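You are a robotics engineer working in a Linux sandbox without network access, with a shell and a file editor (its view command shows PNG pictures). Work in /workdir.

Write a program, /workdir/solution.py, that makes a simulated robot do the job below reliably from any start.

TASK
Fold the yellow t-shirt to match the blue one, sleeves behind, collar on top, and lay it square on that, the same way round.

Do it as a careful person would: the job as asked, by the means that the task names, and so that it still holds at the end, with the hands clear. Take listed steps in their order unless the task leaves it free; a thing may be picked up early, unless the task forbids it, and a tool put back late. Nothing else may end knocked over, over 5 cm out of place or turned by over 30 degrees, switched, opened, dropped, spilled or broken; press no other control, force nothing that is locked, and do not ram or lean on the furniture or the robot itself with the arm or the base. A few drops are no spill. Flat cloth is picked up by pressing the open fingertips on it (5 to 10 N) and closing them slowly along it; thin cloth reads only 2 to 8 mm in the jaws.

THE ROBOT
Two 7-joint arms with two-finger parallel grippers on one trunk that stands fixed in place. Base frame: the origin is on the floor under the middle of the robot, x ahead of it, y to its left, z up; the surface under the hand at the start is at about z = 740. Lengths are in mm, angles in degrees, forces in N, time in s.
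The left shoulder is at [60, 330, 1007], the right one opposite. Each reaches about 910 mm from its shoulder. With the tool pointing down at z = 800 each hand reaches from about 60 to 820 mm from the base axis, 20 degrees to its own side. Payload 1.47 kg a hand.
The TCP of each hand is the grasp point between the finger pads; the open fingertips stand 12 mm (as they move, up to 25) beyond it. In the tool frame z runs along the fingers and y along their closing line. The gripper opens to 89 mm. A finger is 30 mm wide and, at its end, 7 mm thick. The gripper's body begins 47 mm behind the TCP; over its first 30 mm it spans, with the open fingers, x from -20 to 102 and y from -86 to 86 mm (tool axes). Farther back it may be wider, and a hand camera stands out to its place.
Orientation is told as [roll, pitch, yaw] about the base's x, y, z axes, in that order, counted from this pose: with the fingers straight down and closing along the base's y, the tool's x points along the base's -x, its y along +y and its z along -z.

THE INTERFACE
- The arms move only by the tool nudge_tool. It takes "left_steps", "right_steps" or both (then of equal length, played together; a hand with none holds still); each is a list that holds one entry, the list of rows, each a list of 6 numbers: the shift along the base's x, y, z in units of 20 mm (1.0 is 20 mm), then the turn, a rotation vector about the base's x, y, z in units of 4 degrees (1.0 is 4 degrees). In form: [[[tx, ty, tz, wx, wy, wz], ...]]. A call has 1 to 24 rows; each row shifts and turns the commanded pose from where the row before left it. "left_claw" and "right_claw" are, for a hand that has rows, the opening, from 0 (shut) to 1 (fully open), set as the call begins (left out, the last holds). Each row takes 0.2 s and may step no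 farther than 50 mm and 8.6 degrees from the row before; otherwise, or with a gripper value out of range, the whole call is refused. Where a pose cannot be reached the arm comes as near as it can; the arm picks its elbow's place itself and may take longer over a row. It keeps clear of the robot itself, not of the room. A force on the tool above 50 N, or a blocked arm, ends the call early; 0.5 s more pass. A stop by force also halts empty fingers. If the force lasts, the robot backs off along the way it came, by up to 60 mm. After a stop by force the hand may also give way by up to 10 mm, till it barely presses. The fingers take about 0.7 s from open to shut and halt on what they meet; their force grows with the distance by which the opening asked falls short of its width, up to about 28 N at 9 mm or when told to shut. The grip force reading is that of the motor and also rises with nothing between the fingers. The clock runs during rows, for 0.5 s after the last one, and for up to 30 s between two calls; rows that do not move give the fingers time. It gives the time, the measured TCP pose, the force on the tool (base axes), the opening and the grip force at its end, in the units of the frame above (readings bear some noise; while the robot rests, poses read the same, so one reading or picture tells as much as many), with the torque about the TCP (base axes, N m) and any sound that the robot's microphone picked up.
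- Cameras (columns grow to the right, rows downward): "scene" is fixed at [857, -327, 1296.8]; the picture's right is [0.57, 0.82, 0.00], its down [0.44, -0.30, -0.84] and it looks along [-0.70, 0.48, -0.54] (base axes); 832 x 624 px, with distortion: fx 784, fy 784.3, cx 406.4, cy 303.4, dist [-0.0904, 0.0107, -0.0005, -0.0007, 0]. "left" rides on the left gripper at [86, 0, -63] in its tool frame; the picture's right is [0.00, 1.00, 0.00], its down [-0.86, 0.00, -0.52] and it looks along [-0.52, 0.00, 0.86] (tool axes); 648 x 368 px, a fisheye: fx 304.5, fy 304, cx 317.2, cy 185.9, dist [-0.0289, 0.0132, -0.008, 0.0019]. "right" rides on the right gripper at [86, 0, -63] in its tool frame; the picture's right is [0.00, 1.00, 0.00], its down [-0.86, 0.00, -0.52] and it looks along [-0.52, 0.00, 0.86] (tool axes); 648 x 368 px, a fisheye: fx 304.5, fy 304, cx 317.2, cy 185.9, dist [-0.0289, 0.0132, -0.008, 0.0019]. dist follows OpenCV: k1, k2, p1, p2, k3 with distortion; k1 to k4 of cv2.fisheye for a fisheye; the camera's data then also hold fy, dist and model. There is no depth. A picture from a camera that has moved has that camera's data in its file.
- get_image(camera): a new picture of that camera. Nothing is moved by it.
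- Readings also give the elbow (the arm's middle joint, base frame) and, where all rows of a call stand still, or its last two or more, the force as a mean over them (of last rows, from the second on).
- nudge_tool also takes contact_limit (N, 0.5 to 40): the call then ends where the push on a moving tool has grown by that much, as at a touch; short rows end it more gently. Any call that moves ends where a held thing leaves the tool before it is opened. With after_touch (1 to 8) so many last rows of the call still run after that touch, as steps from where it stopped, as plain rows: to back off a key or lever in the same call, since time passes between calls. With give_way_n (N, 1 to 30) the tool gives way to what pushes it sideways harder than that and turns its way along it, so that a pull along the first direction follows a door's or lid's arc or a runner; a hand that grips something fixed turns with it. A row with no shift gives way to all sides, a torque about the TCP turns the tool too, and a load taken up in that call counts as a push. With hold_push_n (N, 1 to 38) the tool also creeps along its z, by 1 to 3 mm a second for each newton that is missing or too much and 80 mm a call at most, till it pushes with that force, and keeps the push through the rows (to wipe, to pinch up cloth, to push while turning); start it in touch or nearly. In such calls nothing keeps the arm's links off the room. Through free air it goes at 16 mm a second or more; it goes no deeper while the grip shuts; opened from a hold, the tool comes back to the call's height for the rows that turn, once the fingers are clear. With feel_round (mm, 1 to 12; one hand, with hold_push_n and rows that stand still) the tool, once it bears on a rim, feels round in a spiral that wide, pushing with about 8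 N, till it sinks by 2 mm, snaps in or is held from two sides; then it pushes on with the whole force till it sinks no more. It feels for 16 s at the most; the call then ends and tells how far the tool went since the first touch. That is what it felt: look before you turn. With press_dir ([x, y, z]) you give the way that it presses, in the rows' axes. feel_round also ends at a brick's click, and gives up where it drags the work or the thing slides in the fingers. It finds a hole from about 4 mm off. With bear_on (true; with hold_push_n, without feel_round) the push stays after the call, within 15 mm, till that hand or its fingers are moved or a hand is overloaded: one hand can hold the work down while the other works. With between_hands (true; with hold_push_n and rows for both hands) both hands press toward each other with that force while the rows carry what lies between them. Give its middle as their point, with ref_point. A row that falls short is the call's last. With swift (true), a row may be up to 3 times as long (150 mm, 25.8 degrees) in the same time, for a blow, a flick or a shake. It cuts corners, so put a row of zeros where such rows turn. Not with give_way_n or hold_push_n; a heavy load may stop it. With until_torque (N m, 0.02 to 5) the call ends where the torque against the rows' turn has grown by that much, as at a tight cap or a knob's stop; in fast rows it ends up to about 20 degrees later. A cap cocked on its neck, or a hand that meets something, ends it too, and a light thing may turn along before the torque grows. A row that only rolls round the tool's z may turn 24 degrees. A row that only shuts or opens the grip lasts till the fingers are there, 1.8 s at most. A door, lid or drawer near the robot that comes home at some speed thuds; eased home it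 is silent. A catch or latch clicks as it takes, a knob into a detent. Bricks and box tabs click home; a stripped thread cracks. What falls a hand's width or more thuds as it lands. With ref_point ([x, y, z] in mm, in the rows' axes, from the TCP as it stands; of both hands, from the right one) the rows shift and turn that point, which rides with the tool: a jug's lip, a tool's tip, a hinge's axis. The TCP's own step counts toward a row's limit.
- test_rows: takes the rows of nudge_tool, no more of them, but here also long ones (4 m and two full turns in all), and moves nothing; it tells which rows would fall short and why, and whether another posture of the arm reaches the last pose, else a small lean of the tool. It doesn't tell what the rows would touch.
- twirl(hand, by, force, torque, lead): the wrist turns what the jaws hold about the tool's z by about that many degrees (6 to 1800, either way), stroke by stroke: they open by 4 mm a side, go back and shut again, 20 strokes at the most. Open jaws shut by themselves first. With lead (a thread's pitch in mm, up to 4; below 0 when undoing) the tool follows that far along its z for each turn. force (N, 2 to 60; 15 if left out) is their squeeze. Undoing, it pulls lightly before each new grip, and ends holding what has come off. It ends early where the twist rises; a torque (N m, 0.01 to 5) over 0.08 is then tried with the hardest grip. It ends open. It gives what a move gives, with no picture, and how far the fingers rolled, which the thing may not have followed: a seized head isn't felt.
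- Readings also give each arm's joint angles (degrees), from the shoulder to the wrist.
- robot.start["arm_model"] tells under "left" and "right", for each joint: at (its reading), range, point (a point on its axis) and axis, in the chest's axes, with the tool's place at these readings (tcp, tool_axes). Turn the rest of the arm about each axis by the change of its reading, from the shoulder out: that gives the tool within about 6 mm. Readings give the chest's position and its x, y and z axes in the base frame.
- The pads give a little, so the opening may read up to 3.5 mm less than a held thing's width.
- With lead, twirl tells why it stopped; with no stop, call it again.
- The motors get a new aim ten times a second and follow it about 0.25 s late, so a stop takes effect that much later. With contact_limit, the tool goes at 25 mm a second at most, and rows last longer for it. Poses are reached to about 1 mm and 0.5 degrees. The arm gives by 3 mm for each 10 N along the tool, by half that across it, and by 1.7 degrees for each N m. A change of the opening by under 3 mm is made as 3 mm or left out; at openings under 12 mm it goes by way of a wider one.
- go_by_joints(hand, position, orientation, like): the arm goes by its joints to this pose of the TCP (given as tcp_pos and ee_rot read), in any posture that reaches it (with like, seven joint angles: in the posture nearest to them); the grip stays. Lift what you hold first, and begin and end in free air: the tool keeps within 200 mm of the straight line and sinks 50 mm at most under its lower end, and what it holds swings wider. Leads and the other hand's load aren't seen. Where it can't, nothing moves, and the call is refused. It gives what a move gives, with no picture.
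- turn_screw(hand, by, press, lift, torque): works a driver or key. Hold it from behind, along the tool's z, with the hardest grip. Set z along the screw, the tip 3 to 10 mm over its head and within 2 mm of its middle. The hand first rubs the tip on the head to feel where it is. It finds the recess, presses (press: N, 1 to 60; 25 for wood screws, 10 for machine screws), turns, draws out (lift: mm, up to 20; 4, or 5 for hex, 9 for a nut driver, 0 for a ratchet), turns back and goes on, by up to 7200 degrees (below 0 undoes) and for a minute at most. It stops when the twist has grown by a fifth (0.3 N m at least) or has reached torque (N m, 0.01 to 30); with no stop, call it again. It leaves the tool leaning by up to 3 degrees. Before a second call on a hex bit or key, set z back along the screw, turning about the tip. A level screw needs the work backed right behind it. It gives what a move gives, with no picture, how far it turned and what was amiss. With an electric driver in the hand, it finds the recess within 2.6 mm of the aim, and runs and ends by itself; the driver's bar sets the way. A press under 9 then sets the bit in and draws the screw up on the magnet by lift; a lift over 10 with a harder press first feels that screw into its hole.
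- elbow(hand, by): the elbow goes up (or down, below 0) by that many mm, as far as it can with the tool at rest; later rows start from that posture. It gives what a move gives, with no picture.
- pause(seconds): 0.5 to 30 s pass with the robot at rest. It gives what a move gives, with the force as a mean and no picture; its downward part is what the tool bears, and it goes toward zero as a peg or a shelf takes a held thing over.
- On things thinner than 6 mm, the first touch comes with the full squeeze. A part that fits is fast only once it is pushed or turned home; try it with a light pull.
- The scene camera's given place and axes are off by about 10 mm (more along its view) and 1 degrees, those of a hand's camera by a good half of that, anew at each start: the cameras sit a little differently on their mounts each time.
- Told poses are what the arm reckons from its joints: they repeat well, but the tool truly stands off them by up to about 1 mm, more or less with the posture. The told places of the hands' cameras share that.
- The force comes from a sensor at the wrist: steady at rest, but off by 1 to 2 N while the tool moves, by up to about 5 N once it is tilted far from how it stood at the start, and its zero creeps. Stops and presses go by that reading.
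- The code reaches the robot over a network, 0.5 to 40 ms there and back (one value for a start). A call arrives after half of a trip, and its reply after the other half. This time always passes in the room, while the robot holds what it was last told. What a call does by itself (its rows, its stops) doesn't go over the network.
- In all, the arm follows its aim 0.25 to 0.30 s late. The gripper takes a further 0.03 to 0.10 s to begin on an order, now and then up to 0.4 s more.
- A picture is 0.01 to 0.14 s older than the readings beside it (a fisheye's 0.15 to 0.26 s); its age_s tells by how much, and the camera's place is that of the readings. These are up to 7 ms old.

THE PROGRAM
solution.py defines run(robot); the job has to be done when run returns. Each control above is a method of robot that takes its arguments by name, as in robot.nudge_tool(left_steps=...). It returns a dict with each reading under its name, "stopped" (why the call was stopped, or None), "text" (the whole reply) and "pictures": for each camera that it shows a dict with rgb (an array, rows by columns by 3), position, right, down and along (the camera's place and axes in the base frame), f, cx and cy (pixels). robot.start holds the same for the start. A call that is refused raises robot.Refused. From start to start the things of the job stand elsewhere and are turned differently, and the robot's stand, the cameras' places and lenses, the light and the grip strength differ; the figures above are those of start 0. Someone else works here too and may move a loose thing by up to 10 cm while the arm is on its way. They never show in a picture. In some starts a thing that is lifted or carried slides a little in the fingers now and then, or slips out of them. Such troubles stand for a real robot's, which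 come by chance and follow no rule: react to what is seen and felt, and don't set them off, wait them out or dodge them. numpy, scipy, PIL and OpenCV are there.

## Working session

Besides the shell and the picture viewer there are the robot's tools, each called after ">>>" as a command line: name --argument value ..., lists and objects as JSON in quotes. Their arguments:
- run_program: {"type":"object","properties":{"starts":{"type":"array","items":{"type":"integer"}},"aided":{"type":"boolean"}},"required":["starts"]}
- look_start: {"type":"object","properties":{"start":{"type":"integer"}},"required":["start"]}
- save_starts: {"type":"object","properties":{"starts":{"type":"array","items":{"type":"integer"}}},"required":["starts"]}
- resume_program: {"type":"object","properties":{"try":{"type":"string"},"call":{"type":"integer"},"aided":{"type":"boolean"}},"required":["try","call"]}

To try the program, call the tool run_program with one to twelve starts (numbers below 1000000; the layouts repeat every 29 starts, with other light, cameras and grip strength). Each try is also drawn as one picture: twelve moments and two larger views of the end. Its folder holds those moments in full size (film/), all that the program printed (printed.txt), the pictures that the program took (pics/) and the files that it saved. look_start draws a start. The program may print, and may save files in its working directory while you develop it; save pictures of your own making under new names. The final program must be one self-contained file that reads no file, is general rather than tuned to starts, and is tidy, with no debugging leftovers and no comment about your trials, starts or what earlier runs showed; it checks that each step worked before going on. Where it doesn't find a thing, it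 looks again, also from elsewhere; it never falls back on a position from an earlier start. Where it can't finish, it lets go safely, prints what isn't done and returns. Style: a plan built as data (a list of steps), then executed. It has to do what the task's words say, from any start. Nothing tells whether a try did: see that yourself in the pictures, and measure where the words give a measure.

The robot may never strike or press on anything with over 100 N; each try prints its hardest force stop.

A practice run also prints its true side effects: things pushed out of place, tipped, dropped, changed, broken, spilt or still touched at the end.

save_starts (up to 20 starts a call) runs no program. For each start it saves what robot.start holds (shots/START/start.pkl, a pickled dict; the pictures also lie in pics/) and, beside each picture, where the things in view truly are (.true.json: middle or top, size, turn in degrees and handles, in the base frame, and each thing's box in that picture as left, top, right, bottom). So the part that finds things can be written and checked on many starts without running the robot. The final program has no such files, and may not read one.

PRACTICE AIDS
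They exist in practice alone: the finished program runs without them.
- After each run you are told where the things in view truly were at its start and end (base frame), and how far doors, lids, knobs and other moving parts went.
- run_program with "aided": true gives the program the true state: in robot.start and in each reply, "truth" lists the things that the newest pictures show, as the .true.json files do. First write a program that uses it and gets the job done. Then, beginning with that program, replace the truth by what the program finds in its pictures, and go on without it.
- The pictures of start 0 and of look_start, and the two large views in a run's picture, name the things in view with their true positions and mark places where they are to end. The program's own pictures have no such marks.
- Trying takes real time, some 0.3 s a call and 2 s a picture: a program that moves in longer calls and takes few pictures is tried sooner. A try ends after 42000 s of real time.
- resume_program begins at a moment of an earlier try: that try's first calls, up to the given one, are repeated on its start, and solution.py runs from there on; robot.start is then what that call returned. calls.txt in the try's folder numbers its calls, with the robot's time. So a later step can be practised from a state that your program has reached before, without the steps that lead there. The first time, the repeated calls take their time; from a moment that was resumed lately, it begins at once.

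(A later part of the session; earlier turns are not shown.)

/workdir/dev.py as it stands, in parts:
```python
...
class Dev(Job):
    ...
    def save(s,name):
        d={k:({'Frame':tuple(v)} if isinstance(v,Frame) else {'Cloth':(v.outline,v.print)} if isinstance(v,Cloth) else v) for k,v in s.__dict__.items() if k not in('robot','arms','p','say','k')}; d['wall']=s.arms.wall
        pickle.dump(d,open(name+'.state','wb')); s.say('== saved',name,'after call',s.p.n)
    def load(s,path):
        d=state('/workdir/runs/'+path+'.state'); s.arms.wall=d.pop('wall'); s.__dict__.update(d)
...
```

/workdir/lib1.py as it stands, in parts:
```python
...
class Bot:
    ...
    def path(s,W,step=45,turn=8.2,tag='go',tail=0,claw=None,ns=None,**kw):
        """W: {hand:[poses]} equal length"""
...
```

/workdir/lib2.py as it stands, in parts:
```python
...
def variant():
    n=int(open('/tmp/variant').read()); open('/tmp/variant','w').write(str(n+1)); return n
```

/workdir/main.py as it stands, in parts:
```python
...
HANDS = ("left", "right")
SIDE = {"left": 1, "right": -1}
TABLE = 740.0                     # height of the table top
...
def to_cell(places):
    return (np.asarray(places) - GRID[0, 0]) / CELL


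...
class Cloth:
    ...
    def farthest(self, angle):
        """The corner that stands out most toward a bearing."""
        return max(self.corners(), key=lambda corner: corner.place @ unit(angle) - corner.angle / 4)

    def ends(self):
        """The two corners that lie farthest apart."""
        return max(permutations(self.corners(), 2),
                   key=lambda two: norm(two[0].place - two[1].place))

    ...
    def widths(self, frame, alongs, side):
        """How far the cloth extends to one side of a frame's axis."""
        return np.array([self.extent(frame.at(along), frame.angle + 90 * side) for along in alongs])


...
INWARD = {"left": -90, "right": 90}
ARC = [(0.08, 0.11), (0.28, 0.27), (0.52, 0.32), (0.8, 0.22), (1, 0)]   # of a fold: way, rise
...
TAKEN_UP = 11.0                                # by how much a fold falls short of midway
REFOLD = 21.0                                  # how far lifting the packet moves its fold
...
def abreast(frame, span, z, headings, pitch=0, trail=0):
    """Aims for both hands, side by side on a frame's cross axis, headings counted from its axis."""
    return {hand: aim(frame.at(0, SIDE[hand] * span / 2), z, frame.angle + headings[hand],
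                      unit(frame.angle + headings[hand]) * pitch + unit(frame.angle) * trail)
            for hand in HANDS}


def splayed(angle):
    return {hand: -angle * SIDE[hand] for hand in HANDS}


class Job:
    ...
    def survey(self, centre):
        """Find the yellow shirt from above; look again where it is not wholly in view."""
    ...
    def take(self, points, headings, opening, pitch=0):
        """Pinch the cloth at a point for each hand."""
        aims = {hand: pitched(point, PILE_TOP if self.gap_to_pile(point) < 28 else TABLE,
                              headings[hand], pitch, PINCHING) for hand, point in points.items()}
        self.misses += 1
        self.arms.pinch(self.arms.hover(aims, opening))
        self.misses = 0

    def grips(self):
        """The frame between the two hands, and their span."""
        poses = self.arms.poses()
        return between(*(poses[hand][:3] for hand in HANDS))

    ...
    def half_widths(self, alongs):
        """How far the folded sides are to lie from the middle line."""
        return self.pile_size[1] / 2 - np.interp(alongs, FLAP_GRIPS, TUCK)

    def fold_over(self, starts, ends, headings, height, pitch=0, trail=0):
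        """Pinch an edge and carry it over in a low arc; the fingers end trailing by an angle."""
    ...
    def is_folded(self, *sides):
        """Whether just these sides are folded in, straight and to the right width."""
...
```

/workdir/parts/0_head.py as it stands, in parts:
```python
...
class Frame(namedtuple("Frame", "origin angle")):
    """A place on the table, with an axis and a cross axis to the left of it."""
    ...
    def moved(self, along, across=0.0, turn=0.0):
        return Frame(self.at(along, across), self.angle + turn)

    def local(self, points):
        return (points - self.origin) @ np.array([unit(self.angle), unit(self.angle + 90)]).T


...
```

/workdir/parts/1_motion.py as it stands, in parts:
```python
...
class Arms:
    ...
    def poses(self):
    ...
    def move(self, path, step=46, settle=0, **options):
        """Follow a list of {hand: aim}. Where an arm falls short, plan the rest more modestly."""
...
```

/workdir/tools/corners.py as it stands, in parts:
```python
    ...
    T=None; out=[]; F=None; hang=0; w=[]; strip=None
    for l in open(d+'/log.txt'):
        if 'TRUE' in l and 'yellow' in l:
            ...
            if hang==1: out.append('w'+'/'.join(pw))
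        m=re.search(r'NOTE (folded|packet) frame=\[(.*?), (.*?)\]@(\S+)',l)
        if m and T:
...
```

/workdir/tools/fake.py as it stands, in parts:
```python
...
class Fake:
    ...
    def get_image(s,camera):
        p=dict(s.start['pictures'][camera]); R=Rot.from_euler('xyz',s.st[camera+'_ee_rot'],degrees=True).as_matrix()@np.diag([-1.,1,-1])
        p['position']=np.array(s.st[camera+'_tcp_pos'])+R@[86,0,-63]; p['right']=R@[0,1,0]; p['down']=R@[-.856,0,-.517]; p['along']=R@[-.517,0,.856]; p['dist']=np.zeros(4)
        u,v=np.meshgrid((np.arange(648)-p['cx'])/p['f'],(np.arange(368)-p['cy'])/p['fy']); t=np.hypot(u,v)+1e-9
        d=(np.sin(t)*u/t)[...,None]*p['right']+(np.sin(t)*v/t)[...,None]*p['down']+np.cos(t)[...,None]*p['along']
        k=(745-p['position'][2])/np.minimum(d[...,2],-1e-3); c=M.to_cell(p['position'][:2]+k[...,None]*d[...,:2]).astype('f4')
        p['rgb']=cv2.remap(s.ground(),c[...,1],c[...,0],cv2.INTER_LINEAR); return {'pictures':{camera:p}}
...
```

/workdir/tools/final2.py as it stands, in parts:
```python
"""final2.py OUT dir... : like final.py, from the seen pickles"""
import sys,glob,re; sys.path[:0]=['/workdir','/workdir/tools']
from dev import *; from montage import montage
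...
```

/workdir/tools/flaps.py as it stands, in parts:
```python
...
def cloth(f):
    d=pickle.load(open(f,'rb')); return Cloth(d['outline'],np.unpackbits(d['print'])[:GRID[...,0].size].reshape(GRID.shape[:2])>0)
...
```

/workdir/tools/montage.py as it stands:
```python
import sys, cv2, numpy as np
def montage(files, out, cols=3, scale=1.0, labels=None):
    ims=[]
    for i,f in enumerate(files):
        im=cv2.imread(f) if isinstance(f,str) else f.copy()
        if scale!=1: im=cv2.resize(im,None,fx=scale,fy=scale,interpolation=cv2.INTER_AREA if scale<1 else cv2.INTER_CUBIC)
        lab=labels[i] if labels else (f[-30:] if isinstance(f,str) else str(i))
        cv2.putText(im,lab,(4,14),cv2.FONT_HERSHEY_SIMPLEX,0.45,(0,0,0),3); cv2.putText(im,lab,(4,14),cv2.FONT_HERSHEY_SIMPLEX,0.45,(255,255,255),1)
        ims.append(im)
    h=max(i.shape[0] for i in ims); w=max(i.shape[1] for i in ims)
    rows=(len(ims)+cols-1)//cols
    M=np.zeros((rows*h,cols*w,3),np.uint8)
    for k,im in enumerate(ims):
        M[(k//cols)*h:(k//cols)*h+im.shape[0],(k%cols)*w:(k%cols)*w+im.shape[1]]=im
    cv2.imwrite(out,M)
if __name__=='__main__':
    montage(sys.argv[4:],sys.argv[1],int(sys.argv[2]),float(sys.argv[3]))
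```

View /tmp/a.png

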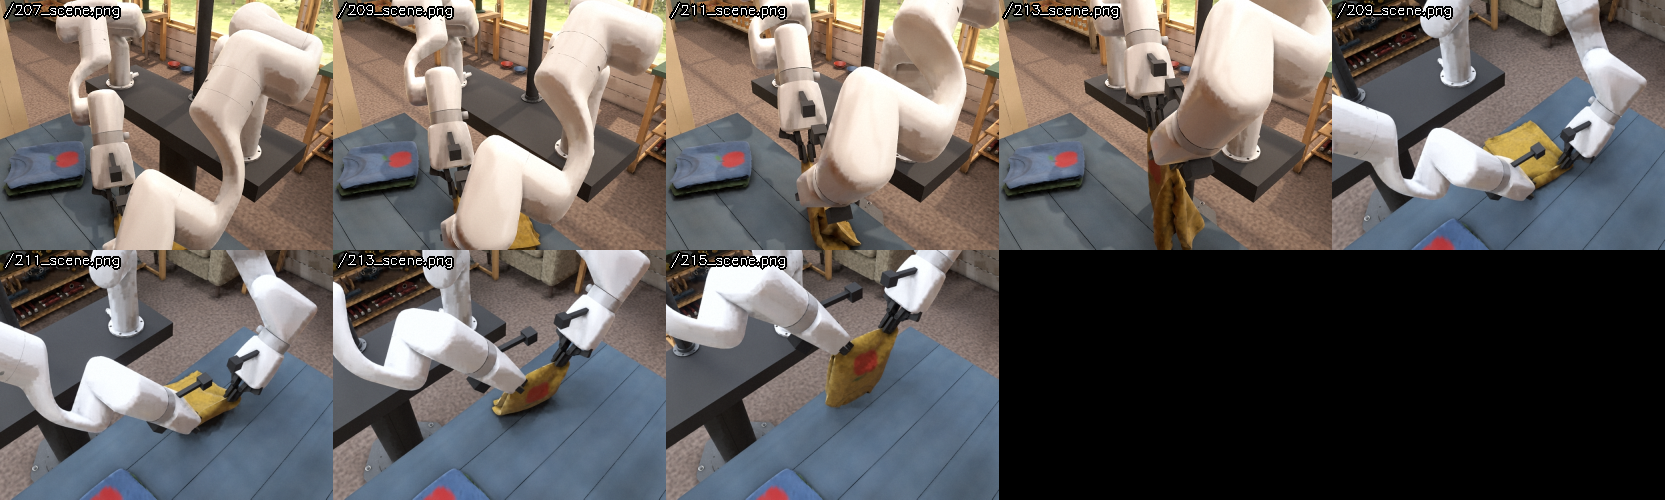

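```bash
cd /workdir && sed -n '158,162p' runs/027_start91/calls.txt | cut -c1-120; cat > xp.py <<'EOF'
import sys; sys.path.insert(0,'/workdir')
from dev import *
class X(Dev):
    def peek(s,tag):
        r=s.p.r.get_image(camera='scene'); s.p.n+=1; T=r.get('truth') or []; T=T.get('things',[]) if isinstance(T,dict) else T
        G=s.grips()[0]; z=s.arms.poses()['left'][2]; w=[s.arms.reading[h+'_grip_width'] for h in HANDS]
        for t in T:
            if 'own_corners' in t: print(tag,w,*[','.join(map(str,np.round([*G.local(np.array(o[:2])),o[2]-z]).astype(int))) for o in t['own_corners']+[t['neck']]])
    def grab(s,depth=17,half=58,opening=.38,pitch=35,toe=0):
        grip = s.fold.moved(-depth)
        s.take({hand: grip.at(0, side * half) for hand, side in SIDE.items()},{hand: grip.angle + splayed(90+toe)[hand] for hand in HANDS}, opening, pitch)
        s.length=s.shirt.local(s.fold.origin)[0] + REFOLD + 5
        return grip, s.grips()[1]+1
EOF
cat > solution.py <<'EOF'
import sys; sys.path.insert(0,'/workdir')
from xp import *
def run(robot):
    j=X(robot); j.load("027_start91/s4_3"); grip,span=j.grab(); L=j.length
    j.arms.move([abreast(grip.moved(a), span, TABLE + h, INWARD, 35) for a,h in [(-15, 78), (-60, 168), (-95, 250), (-80, L + 82)]], step=35); j.peek('up')
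    at=Frame(np.array([520.,60]),0)
    def go(tag,ds=0,toe=0,pitch=35,trail=0):
        j.arms.move([abreast(at,span+ds,TABLE+L+110,splayed(90+toe),pitch,trail)],settle=2); j.peek(tag)
    go('base'); go('pitch55',pitch=55); go('pitch70',pitch=70); go('base'); go('toe+25',toe=25); go('toe-25',toe=-25); go('base'); go('trail35',trail=35); go('trail-35',trail=-35); go('base'); go('span-20',ds=-20); go('span+10',ds=10)
EOF
```

```text
158 341.4 s get_image
159 344.4 s go_by_joints
160 346.1 s go_by_joints
161 350.4 s nudge_tool
162 350.4 s get_image
```

>>> resume_program --try "027_start91" --call 160 --aided true

```text
start 91: the program ran to its end; ended at 389 s after 32 calls; force stops 0; side effects: child tee is still touched; picture: runs/029_start91/film.png
truly, at the start (base frame, mm): yellow t-shirt middle [552.0, 238.0, 766.0], its own corners (two of the hem, then the upper outer ends) [[569.0, 228.0, 741.0], [542.0, 290.0, 741.0], [525.0, 329.0, 745.0], [608.0, 156.0, 741.0]], the middle of its top edge [566.0, 351.0, 741.0], 24% lying open; folded blue t-shirt middle [570.0, 16.0, 771.0], turned -118.0 degrees; folded green t-shirt middle [579.0, 19.0, 750.0], turned -121.0 degrees
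truly, at the end (base frame, mm): yellow t-shirt middle [518.0, 61.0, 985.0], its own corners (two of the hem, then the upper outer ends) [[499.0, 189.0, 895.0], [507.0, -11.0, 885.0], [530.0, 7.0, 966.0], [500.0, 85.0, 949.0]], the middle of its top edge [539.0, 57.0, 869.0], 11% lying open; folded blue t-shirt middle [570.0, 16.0, 771.0], turned -118.0 degrees; folded green t-shirt middle [579.0, 19.0, 750.0], turned -121.0 degrees
up [6.4, 7.1] -33,89,-189 -29,-33,-195 2,-38,-109 -25,24,-104 -4,3,-214
base [6.0, 7.1] -20,95,-192 -12,-38,-195 10,-40,-109 -23,22,-109 15,-1,-213
pitch55 [6.0, 6.9] -19,90,-197 -15,-40,-197 11,-40,-111 -17,21,-116 16,-4,-217
pitch70 [6.0, 6.9] -22,86,-200 -15,-42,-198 11,-40,-112 -16,19,-121 16,-8,-219
base [6.0, 6.9] -18,102,-192 -9,-45,-195 10,-42,-110 -22,26,-117 15,0,-213
toe+25 [4.8, 6.9] 4,106,-195 1,-47,-199 17,-42,-112 -14,27,-119 24,1,-214
toe-25 [4.4, 6.9] -40,106,-190 -23,-50,-197 4,-44,-112 -31,26,-120 9,0,-214
base [4.4, 6.9] -16,109,-192 -10,-51,-198 10,-44,-113 -23,27,-121 17,1,-214
trail35 [3.9, 6.4] -6,107,-195 5,-51,-200 22,-45,-112 -9,24,-124 32,-1,-212
trail-35 [3.2, 6.0] -33,124,-185 -28,-63,-195 -1,-46,-116 -34,27,-121 1,-1,-217
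base [3.2, 5.5] -20,124,-190 -12,-68,-200 10,-50,-119 -20,27,-129 18,-2,-217
span-20 [3.2, 5.5] -26,114,-191 -16,-66,-201 11,-45,-122 -19,25,-141 18,-2,-221
span+10 [3.2, 5.5] -20,129,-190 -13,-71,-200 10,-53,-119 -20,25,-136 19,-3,-216
```

```bash
cd /workdir && echo 0 > /tmp/variant && cat > solution.py <<'EOF'
import sys; sys.path.insert(0,'/workdir')
from xp import *
V=[dict(half=44,pitch=45),dict(half=70),dict(depth=26,opening=.55),dict(depth=10)]
def run(robot):
    v=V[variant()]; j=X(robot); j.load("027_start91/s4_3"); grip,span=j.grab(**v); L=j.length
    j.arms.move([abreast(grip.moved(a), span, TABLE + h, INWARD, v.get('pitch',35)) for a,h in [(-15, 78), (-60, 168), (-95, 250), (-80, L + 82)]], step=35,settle=3); j.peek(str(v))
EOF
```

```text
(no output)
```

>>> resume_program --try "027_start91" --call 160 --aided true

```text
start 91: the program ran to its end; ended at 366 s after 8 calls; force stops 0; side effects: child tee is still touched; picture: runs/030_start91/film.png
truly, at the start (base frame, mm): yellow t-shirt middle [552.0, 238.0, 766.0], its own corners (two of the hem, then the upper outer ends) [[569.0, 228.0, 741.0], [542.0, 290.0, 741.0], [525.0, 329.0, 745.0], [608.0, 156.0, 741.0]], the middle of its top edge [566.0, 351.0, 741.0], 24% lying open; folded blue t-shirt middle [570.0, 16.0, 771.0], turned -118.0 degrees; folded green t-shirt middle [579.0, 19.0, 750.0], turned -121.0 degrees
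truly, at the end (base frame, mm): yellow t-shirt middle [473.0, 386.0, 948.0], its own corners (two of the hem, then the upper outer ends) [[540.0, 478.0, 876.0], [441.0, 357.0, 854.0], [459.0, 337.0, 927.0], [467.0, 422.0, 878.0]], the middle of its top edge [483.0, 353.0, 830.0], 12% lying open
{'half': 44, 'pitch': 45} [3.2, 6.9] 21,120,-177 -13,-34,-199 12,-44,-126 -20,36,-175 26,-19,-223
```

>>> resume_program --try "027_start91" --call 160 --aided true

```text
start 91: the program ran to its end; ended at 367 s after 8 calls; force stops 0; side effects: child tee is still touched; picture: runs/031_start91/film.png
truly, at the start (base frame, mm): yellow t-shirt middle [552.0, 238.0, 766.0], its own corners (two of the hem, then the upper outer ends) [[569.0, 228.0, 741.0], [542.0, 290.0, 741.0], [525.0, 329.0, 745.0], [608.0, 156.0, 741.0]], the middle of its top edge [566.0, 351.0, 741.0], 24% lying open; folded blue t-shirt middle [570.0, 16.0, 771.0], turned -118.0 degrees; folded green t-shirt middle [579.0, 19.0, 750.0], turned -121.0 degrees
truly, at the end (base frame, mm): yellow t-shirt middle [469.0, 382.0, 955.0], its own corners (two of the hem, then the upper outer ends) [[501.0, 452.0, 856.0], [441.0, 364.0, 862.0], [458.0, 341.0, 923.0], [464.0, 402.0, 934.0]], the middle of its top edge [491.0, 360.0, 835.0], 10% lying open; folded blue t-shirt middle [570.0, 16.0, 771.0], turned -118.0 degrees
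{'half': 70} [6.4, 6.4] -1,79,-197 -17,-27,-192 9,-40,-130 -12,18,-119 31,-9,-217
```

>>> resume_program --try "027_start91" --call 160 --aided true

```text
start 91: the program ran to its end; ended at 363 s after 8 calls; force stops 0; side effects: child tee is still touched; picture: runs/032_start91/film.png
truly, at the start (base frame, mm): yellow t-shirt middle [552.0, 238.0, 766.0], its own corners (two of the hem, then the upper outer ends) [[569.0, 228.0, 741.0], [542.0, 290.0, 741.0], [525.0, 329.0, 745.0], [608.0, 156.0, 741.0]], the middle of its top edge [566.0, 351.0, 741.0], 24% lying open; folded blue t-shirt middle [570.0, 16.0, 771.0], turned -118.0 degrees; folded green t-shirt middle [579.0, 19.0, 750.0], turned -121.0 degrees
truly, at the end (base frame, mm): yellow t-shirt middle [448.0, 391.0, 983.0], its own corners (two of the hem, then the upper outer ends) [[459.0, 464.0, 884.0], [423.0, 384.0, 888.0], [442.0, 354.0, 985.0], [450.0, 419.0, 979.0]], the middle of its top edge [444.0, 381.0, 867.0], 10% lying open
{'depth': 26, 'opening': 0.55} [8.5, 8.5] -34,72,-169 -32,-16,-165 -3,-36,-68 -24,27,-74 -13,-10,-186
```

>>> resume_program --try "027_start91" --call 160 --aided true

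```text
start 91: the program ran to its end; ended at 362 s after 8 calls; force stops 0; side effects: child tee is still touched; picture: runs/033_start91/film.png
truly, at the start (base frame, mm): yellow t-shirt middle [552.0, 238.0, 766.0], its own corners (two of the hem, then the upper outer ends) [[569.0, 228.0, 741.0], [542.0, 290.0, 741.0], [525.0, 329.0, 745.0], [608.0, 156.0, 741.0]], the middle of its top edge [566.0, 351.0, 741.0], 24% lying open; folded blue t-shirt middle [570.0, 16.0, 771.0], turned -118.0 degrees; folded green t-shirt middle [579.0, 19.0, 750.0], turned -121.0 degrees
truly, at the end (base frame, mm): yellow t-shirt middle [470.0, 379.0, 959.0], its own corners (two of the hem, then the upper outer ends) [[509.0, 482.0, 865.0], [442.0, 332.0, 859.0], [463.0, 331.0, 937.0], [465.0, 402.0, 943.0]], the middle of its top edge [495.0, 366.0, 841.0], 10% lying open; folded blue t-shirt middle [570.0, 16.0, 771.0], turned -118.0 degrees
{'depth': 10} [6.4, 4.8] -14,109,-187 -9,-56,-194 10,-47,-116 -18,17,-110 25,-2,-212
```

```bash
cd /workdir && cat > tools/strips.py <<'EOF'
"""strips.py OUT dir... : the last view of the strip, in its frame"""
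import sys,glob,re; sys.path[:0]=['/workdir','/workdir/tools']
from dev import *; from montage import montage
ims=[];N=[]
for D in sys.argv[2:]:
    D,lab=(D.split(':')+[''])[:2]; L=open(D+'/log.txt').read().splitlines()
    i=[i for i,l in enumerate(L) if 'NOTE folded' in l][:2][-1]; m=re.search(r'frame=\[(.*?), (.*?)\]@(\S+)',L[i]); F=Frame(np.array([float(m[1]),float(m[2])]),float(m[3]))
    d=pickle.load(open(D+'/'+L[i-1].split()[0]+'.pkl','rb'))
    u,w=np.meshgrid(np.arange(440,-10,-1),np.arange(110,-110,-1),indexing='ij'); c=to_cell(F.at(u,w)).astype('f4')
    im=cv2.remap(d['im'],c[...,1],c[...,0],cv2.INTER_CUBIC)[...,0].astype('f4'); md=np.median(im[50:400,50:170]); im=np.clip((im/md-1)*330+150,0,255).astype('u1')
    ims.append(cv2.cvtColor(im,cv2.COLOR_GRAY2BGR)); N.append(D[5:].replace('start','')+' '+lab)
montage(ims,sys.argv[1],min(len(ims),7),1,N)
EOF
python3 tools/strips.py /tmp/a.png runs/{026_start91:77/38,026_start89:66/30,025_start82:93/36,023_start33:72/22,022_start17:83/38,023_start47:68/60,026_start111:34/54,026_start105:40/50,026_start95:38/50,025_start76:43/22,025_start63:43/31,025_start61:52/14,023_start53:49/31,022_start11:51/28}
```

```text
(no output)
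```

View /tmp/a.png

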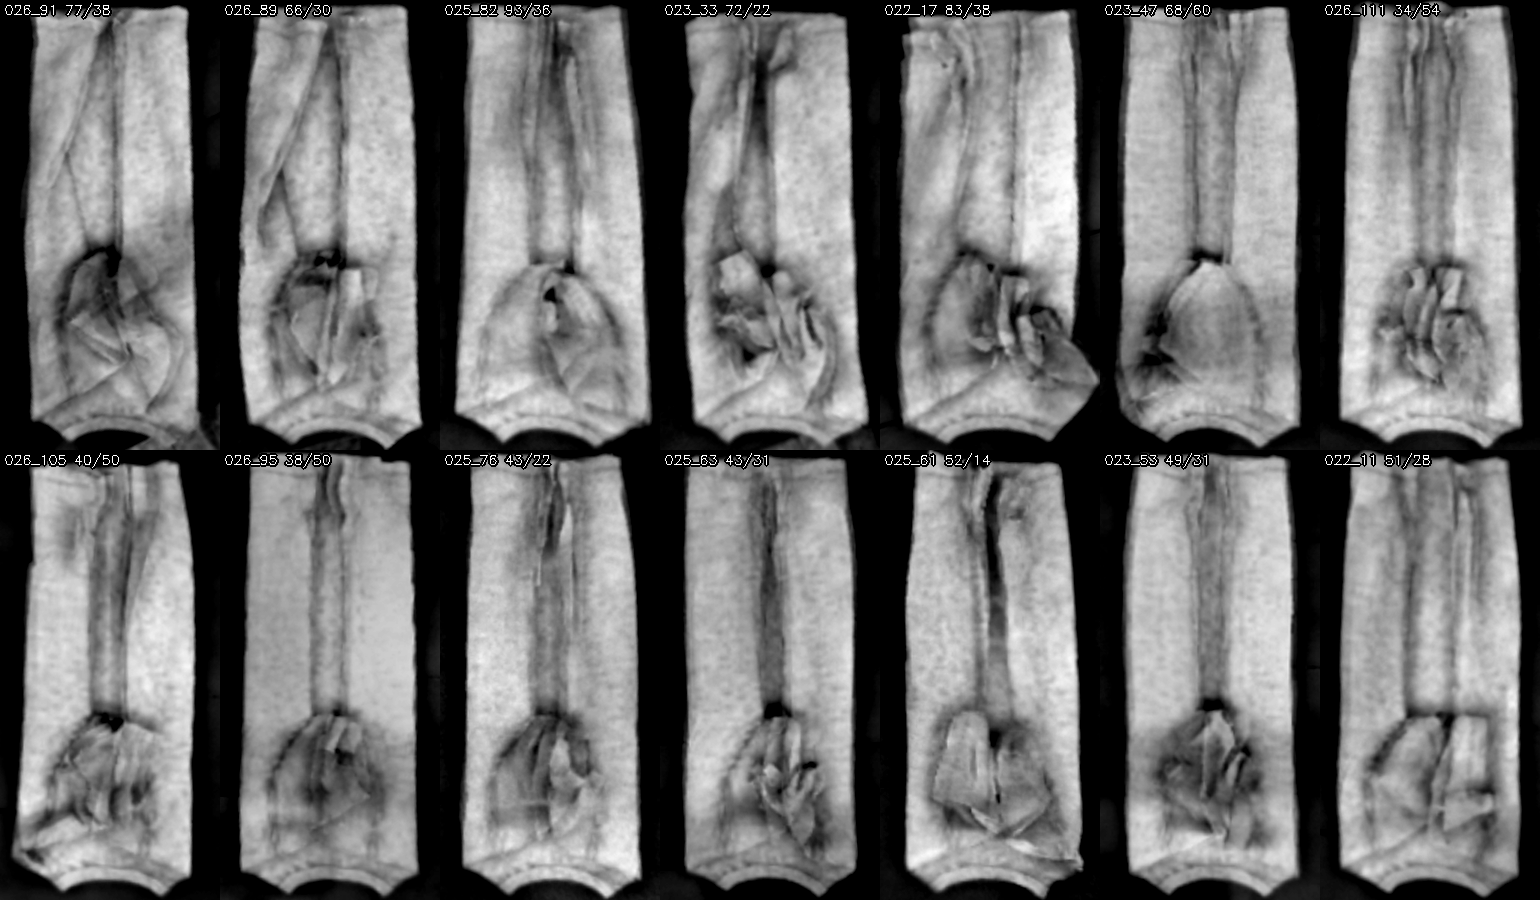

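```bash
cd /workdir; grep "saved s1" runs/026_start{91,89,104}/log.txt; cat >> xp.py <<'EOF'
    def one_hand(s,side,a0=12,a1=0,inset=13,back=30,height=20):
        frame, folds = s.shirt, s.half_widths(FLAP_GRIPS); hand='left'
        edges = s.cloth.widths(frame, FLAP_GRIPS, side) - 13
        starts = frame.at(FLAP_GRIPS, side * edges); ends = frame.at(FLAP_GRIPS+[a0,a1], side * (2 * (folds + TAKEN_UP) - edges))
        s.ends=ends; s.fold_over({hand: starts[0]}, {hand: ends[0]}, dict.fromkeys(HANDS, frame.angle), 20, trail=35)
        s.show('go1'); s.save('go1')
    def show(s,tag):
        s.survey(s.shirt.at(LENGTH/2)); F=s.shirt; d=pickle.load(open(f'seen{s.k:02d}.pkl','rb'))
        u,w=np.meshgrid(np.arange(460,-20,-1),np.arange(200,-120,-1),indexing='ij'); c=to_cell(F.at(u,w)).astype('f4')
        im=cv2.remap(d['im'],c[...,1],c[...,0],cv2.INTER_CUBIC)[...,0].astype('f4'); md=np.median(im[80:400,150:250]); cv2.imwrite(f'show_{tag}.png',np.clip((im/md-1)*330+150,0,255).astype('u1'))
        T=[l for l in open('log.txt') if 'TRUE' in l and 'yellow' in l]
        if T: print(tag,*[','.join(map(str,np.round([*F.local(np.array(o[:2])),o[2]-740]).astype(int))) for o in eval(T[-1].split('TRUE')[1])['own_corners']])
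EOF
cat > solution.py <<'EOF'
import sys; sys.path.insert(0,'/workdir')
from xp import *
def run(robot):
    j=X(robot); j.load("026_start91/s1_2"); j.one_hand(1,12,28); F=j.shirt
    corner = j.cloth.farthest(F.angle + 45).place; start = Frame(corner, F.angle).at(-30, -13); print(F.local(start),F.local(j.ends[1]))
    j.fold_over({'left': start}, {'left': j.ends[1]}, dict.fromkeys(HANDS, F.angle), 20, trail=35); j.show('go2')
EOF
```

```text
runs/026_start91/log.txt:== saved s1_2 after call 99
runs/026_start89/log.txt:== saved s1_2 after call 100
runs/026_start104/log.txt:== saved s1_2 after call 105
```

>>> resume_program --try "026_start91" --call 99 --aided true

```text
start 91: the program ran to its end; ended at 275 s after 31 calls; force stops 0; side effects: none; picture: runs/034_start91/film.png
truly, at the start (base frame, mm): yellow t-shirt middle [552.0, 238.0, 766.0], its own corners (two of the hem, then the upper outer ends) [[569.0, 228.0, 741.0], [542.0, 290.0, 741.0], [525.0, 329.0, 745.0], [608.0, 156.0, 741.0]], the middle of its top edge [566.0, 351.0, 741.0], 24% lying open; folded blue t-shirt middle [570.0, 16.0, 771.0], turned -118.0 degrees; folded green t-shirt middle [579.0, 19.0, 750.0], turned -121.0 degrees
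truly, at the end (base frame, mm): yellow t-shirt middle [552.0, 299.0, 747.0], its own corners (two of the hem, then the upper outer ends) [[775.0, 230.0, 751.0], [671.0, 114.0, 744.0], [388.0, 225.0, 741.0], [508.0, 374.0, 763.0]], the middle of its top edge [399.0, 421.0, 742.0], 68% lying open
go1 426,107,16 403,-146,5 105,-167,1 125,23,23
[399.19573811 104.34135096] [421.          31.34112949]
go2 453,12,11 411,-139,4 108,-164,1 150,23,23
```

```bash
cd /workdir && cat > tools/shows.py <<'EOF'
import sys,glob,cv2; sys.path[:0]=['/workdir/tools']
from montage import montage
F=[f for d in sys.argv[1:] for f in sorted(glob.glob(f'/workdir/runs/{d}_*/show_*.png'))]
montage([cv2.imread(f) for f in F],'/tmp/a.png',min(len(F),6),.8,[f[14:17]+' '+f.split('show_')[1][:-4] for f in F])
EOF
python3 tools/shows.py 034; grep saved runs/034*/log.txt
```

```text
== saved go1 after call 16
```

View /tmp/a.png

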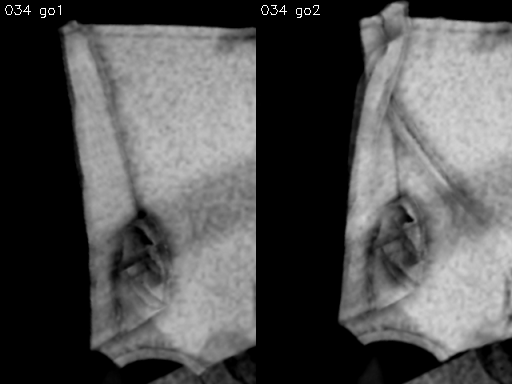

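```bash
cd /workdir && echo 0 > /tmp/variant && cat > solution.py <<'EOF'
import sys; sys.path.insert(0,'/workdir')
from xp import *
import main
A=list(ARC)
V=[(150,-12,A),(150,-28,A),(150,-8,[(0.08, 0.11), (0.28, 0.27), (0.52, 0.32), (0.9, 0.22), (1.28, 0.06),(1,0)])]
def run(robot):
    al,sh,arc=V[variant()]; main.ARC[:]=arc
    j=X(robot); j.load("026_start91/s1_2"); F=j.shirt; side=1
    edge=j.cloth.widths(F,[al],side)[0]-13; print(j.cloth.widths(F,range(100,200,10),side))
    j.fold_over({'left': F.at(al,side*edge)}, {'left': F.at(al+sh,side*(2*(j.half_widths(al)+TAKEN_UP)-edge))}, dict.fromkeys(HANDS, F.angle), 20, trail=35); j.show(f'{al}_{sh}'); j.is_folded(1); j.save('s2')
    print(open('log.txt').read().split('NOTE')[-1])
EOF
```

```text
(no output)
```

>>> resume_program --try "026_start91" --call 99 --aided true

```text
start 91: the program ran to its end; ended at 243 s after 16 calls; force stops 0; side effects: none; picture: runs/035_start91/film.png
truly, at the start (base frame, mm): yellow t-shirt middle [552.0, 238.0, 766.0], its own corners (two of the hem, then the upper outer ends) [[569.0, 228.0, 741.0], [542.0, 290.0, 741.0], [525.0, 329.0, 745.0], [608.0, 156.0, 741.0]], the middle of its top edge [566.0, 351.0, 741.0], 24% lying open; folded blue t-shirt middle [570.0, 16.0, 771.0], turned -118.0 degrees; folded green t-shirt middle [579.0, 19.0, 750.0], turned -121.0 degrees
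truly, at the end (base frame, mm): yellow t-shirt middle [534.0, 312.0, 746.0], its own corners (two of the hem, then the upper outer ends) [[754.0, 369.0, 744.0], [662.0, 112.0, 745.0], [385.0, 224.0, 741.0], [470.0, 416.0, 765.0]], the middle of its top edge [373.0, 418.0, 742.0], 75% lying open
[196. 199. 202. 206. 209. 199. 189. 183. 166. 162.]
150_-12 372,127,4 404,-144,5 106,-166,1 97,43,25
 folded frame=[362.0, 420.0]@-25.3 left=[101, 93, 87, 84, 84, 85, 118, 109] right=[169, 198, 209, 157, 157, 156, 157, 154] collar=13 worst=44 end=430
== saved s2 after call 16
```

>>> resume_program --try "026_start91" --call 99 --aided true

```text
start 91: the program ran to its end; ended at 242 s after 16 calls; force stops 0; side effects: none; picture: runs/036_start91/film.png
truly, at the start (base frame, mm): yellow t-shirt middle [552.0, 238.0, 766.0], its own corners (two of the hem, then the upper outer ends) [[569.0, 228.0, 741.0], [542.0, 290.0, 741.0], [525.0, 329.0, 745.0], [608.0, 156.0, 741.0]], the middle of its top edge [566.0, 351.0, 741.0], 24% lying open; folded blue t-shirt middle [570.0, 16.0, 771.0], turned -118.0 degrees; folded green t-shirt middle [579.0, 19.0, 750.0], turned -121.0 degrees
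truly, at the end (base frame, mm): yellow t-shirt middle [530.0, 313.0, 746.0], its own corners (two of the hem, then the upper outer ends) [[737.0, 372.0, 744.0], [662.0, 113.0, 744.0], [385.0, 225.0, 741.0], [458.0, 411.0, 760.0]], the middle of its top edge [371.0, 417.0, 742.0], 73% lying open
[196. 199. 202. 206. 209. 199. 189. 183. 166. 162.]
150_-28 356,122,4 403,-143,4 105,-165,1 88,34,20
 folded frame=[355.0, 413.0]@-23.9 left=[112, 102, 90, 81, 74, 89, 119, 89] right=[163, 192, 203, 153, 153, 154, 157, 156] collar=12 worst=42 end=430
== saved s2 after call 16
```

>>> resume_program --try "026_start91" --call 99 --aided true

```text
start 91: the program ran to its end; ended at 246 s after 16 calls; force stops 0; side effects: none; picture: runs/037_start91/film.png
truly, at the start (base frame, mm): yellow t-shirt middle [552.0, 238.0, 766.0], its own corners (two of the hem, then the upper outer ends) [[569.0, 228.0, 741.0], [542.0, 290.0, 741.0], [525.0, 329.0, 745.0], [608.0, 156.0, 741.0]], the middle of its top edge [566.0, 351.0, 741.0], 24% lying open; folded blue t-shirt middle [570.0, 16.0, 771.0], turned -118.0 degrees; folded green t-shirt middle [579.0, 19.0, 750.0], turned -121.0 degrees
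truly, at the end (base frame, mm): yellow t-shirt middle [527.0, 302.0, 747.0], its own corners (two of the hem, then the upper outer ends) [[731.0, 351.0, 744.0], [662.0, 112.0, 745.0], [384.0, 225.0, 741.0], [449.0, 390.0, 758.0]], the middle of its top edge [370.0, 416.0, 742.0], 68% lying open
[196. 199. 202. 206. 209. 199. 189. 183. 166. 162.]
150_-8 360,101,4 404,-144,5 104,-166,1 90,11,18
 folded frame=[344.0, 381.0]@-18.5 left=[111, 98, 87, 79, 72, 66, 90, 81] right=[158, 174, 174, 139, 145, 151, 158, 149] collar=16 worst=23 end=431
== saved s2 after call 16
```

```bash
cd /workdir && python3 tools/shows.py 035 036 037
```

```text
(no output)
```

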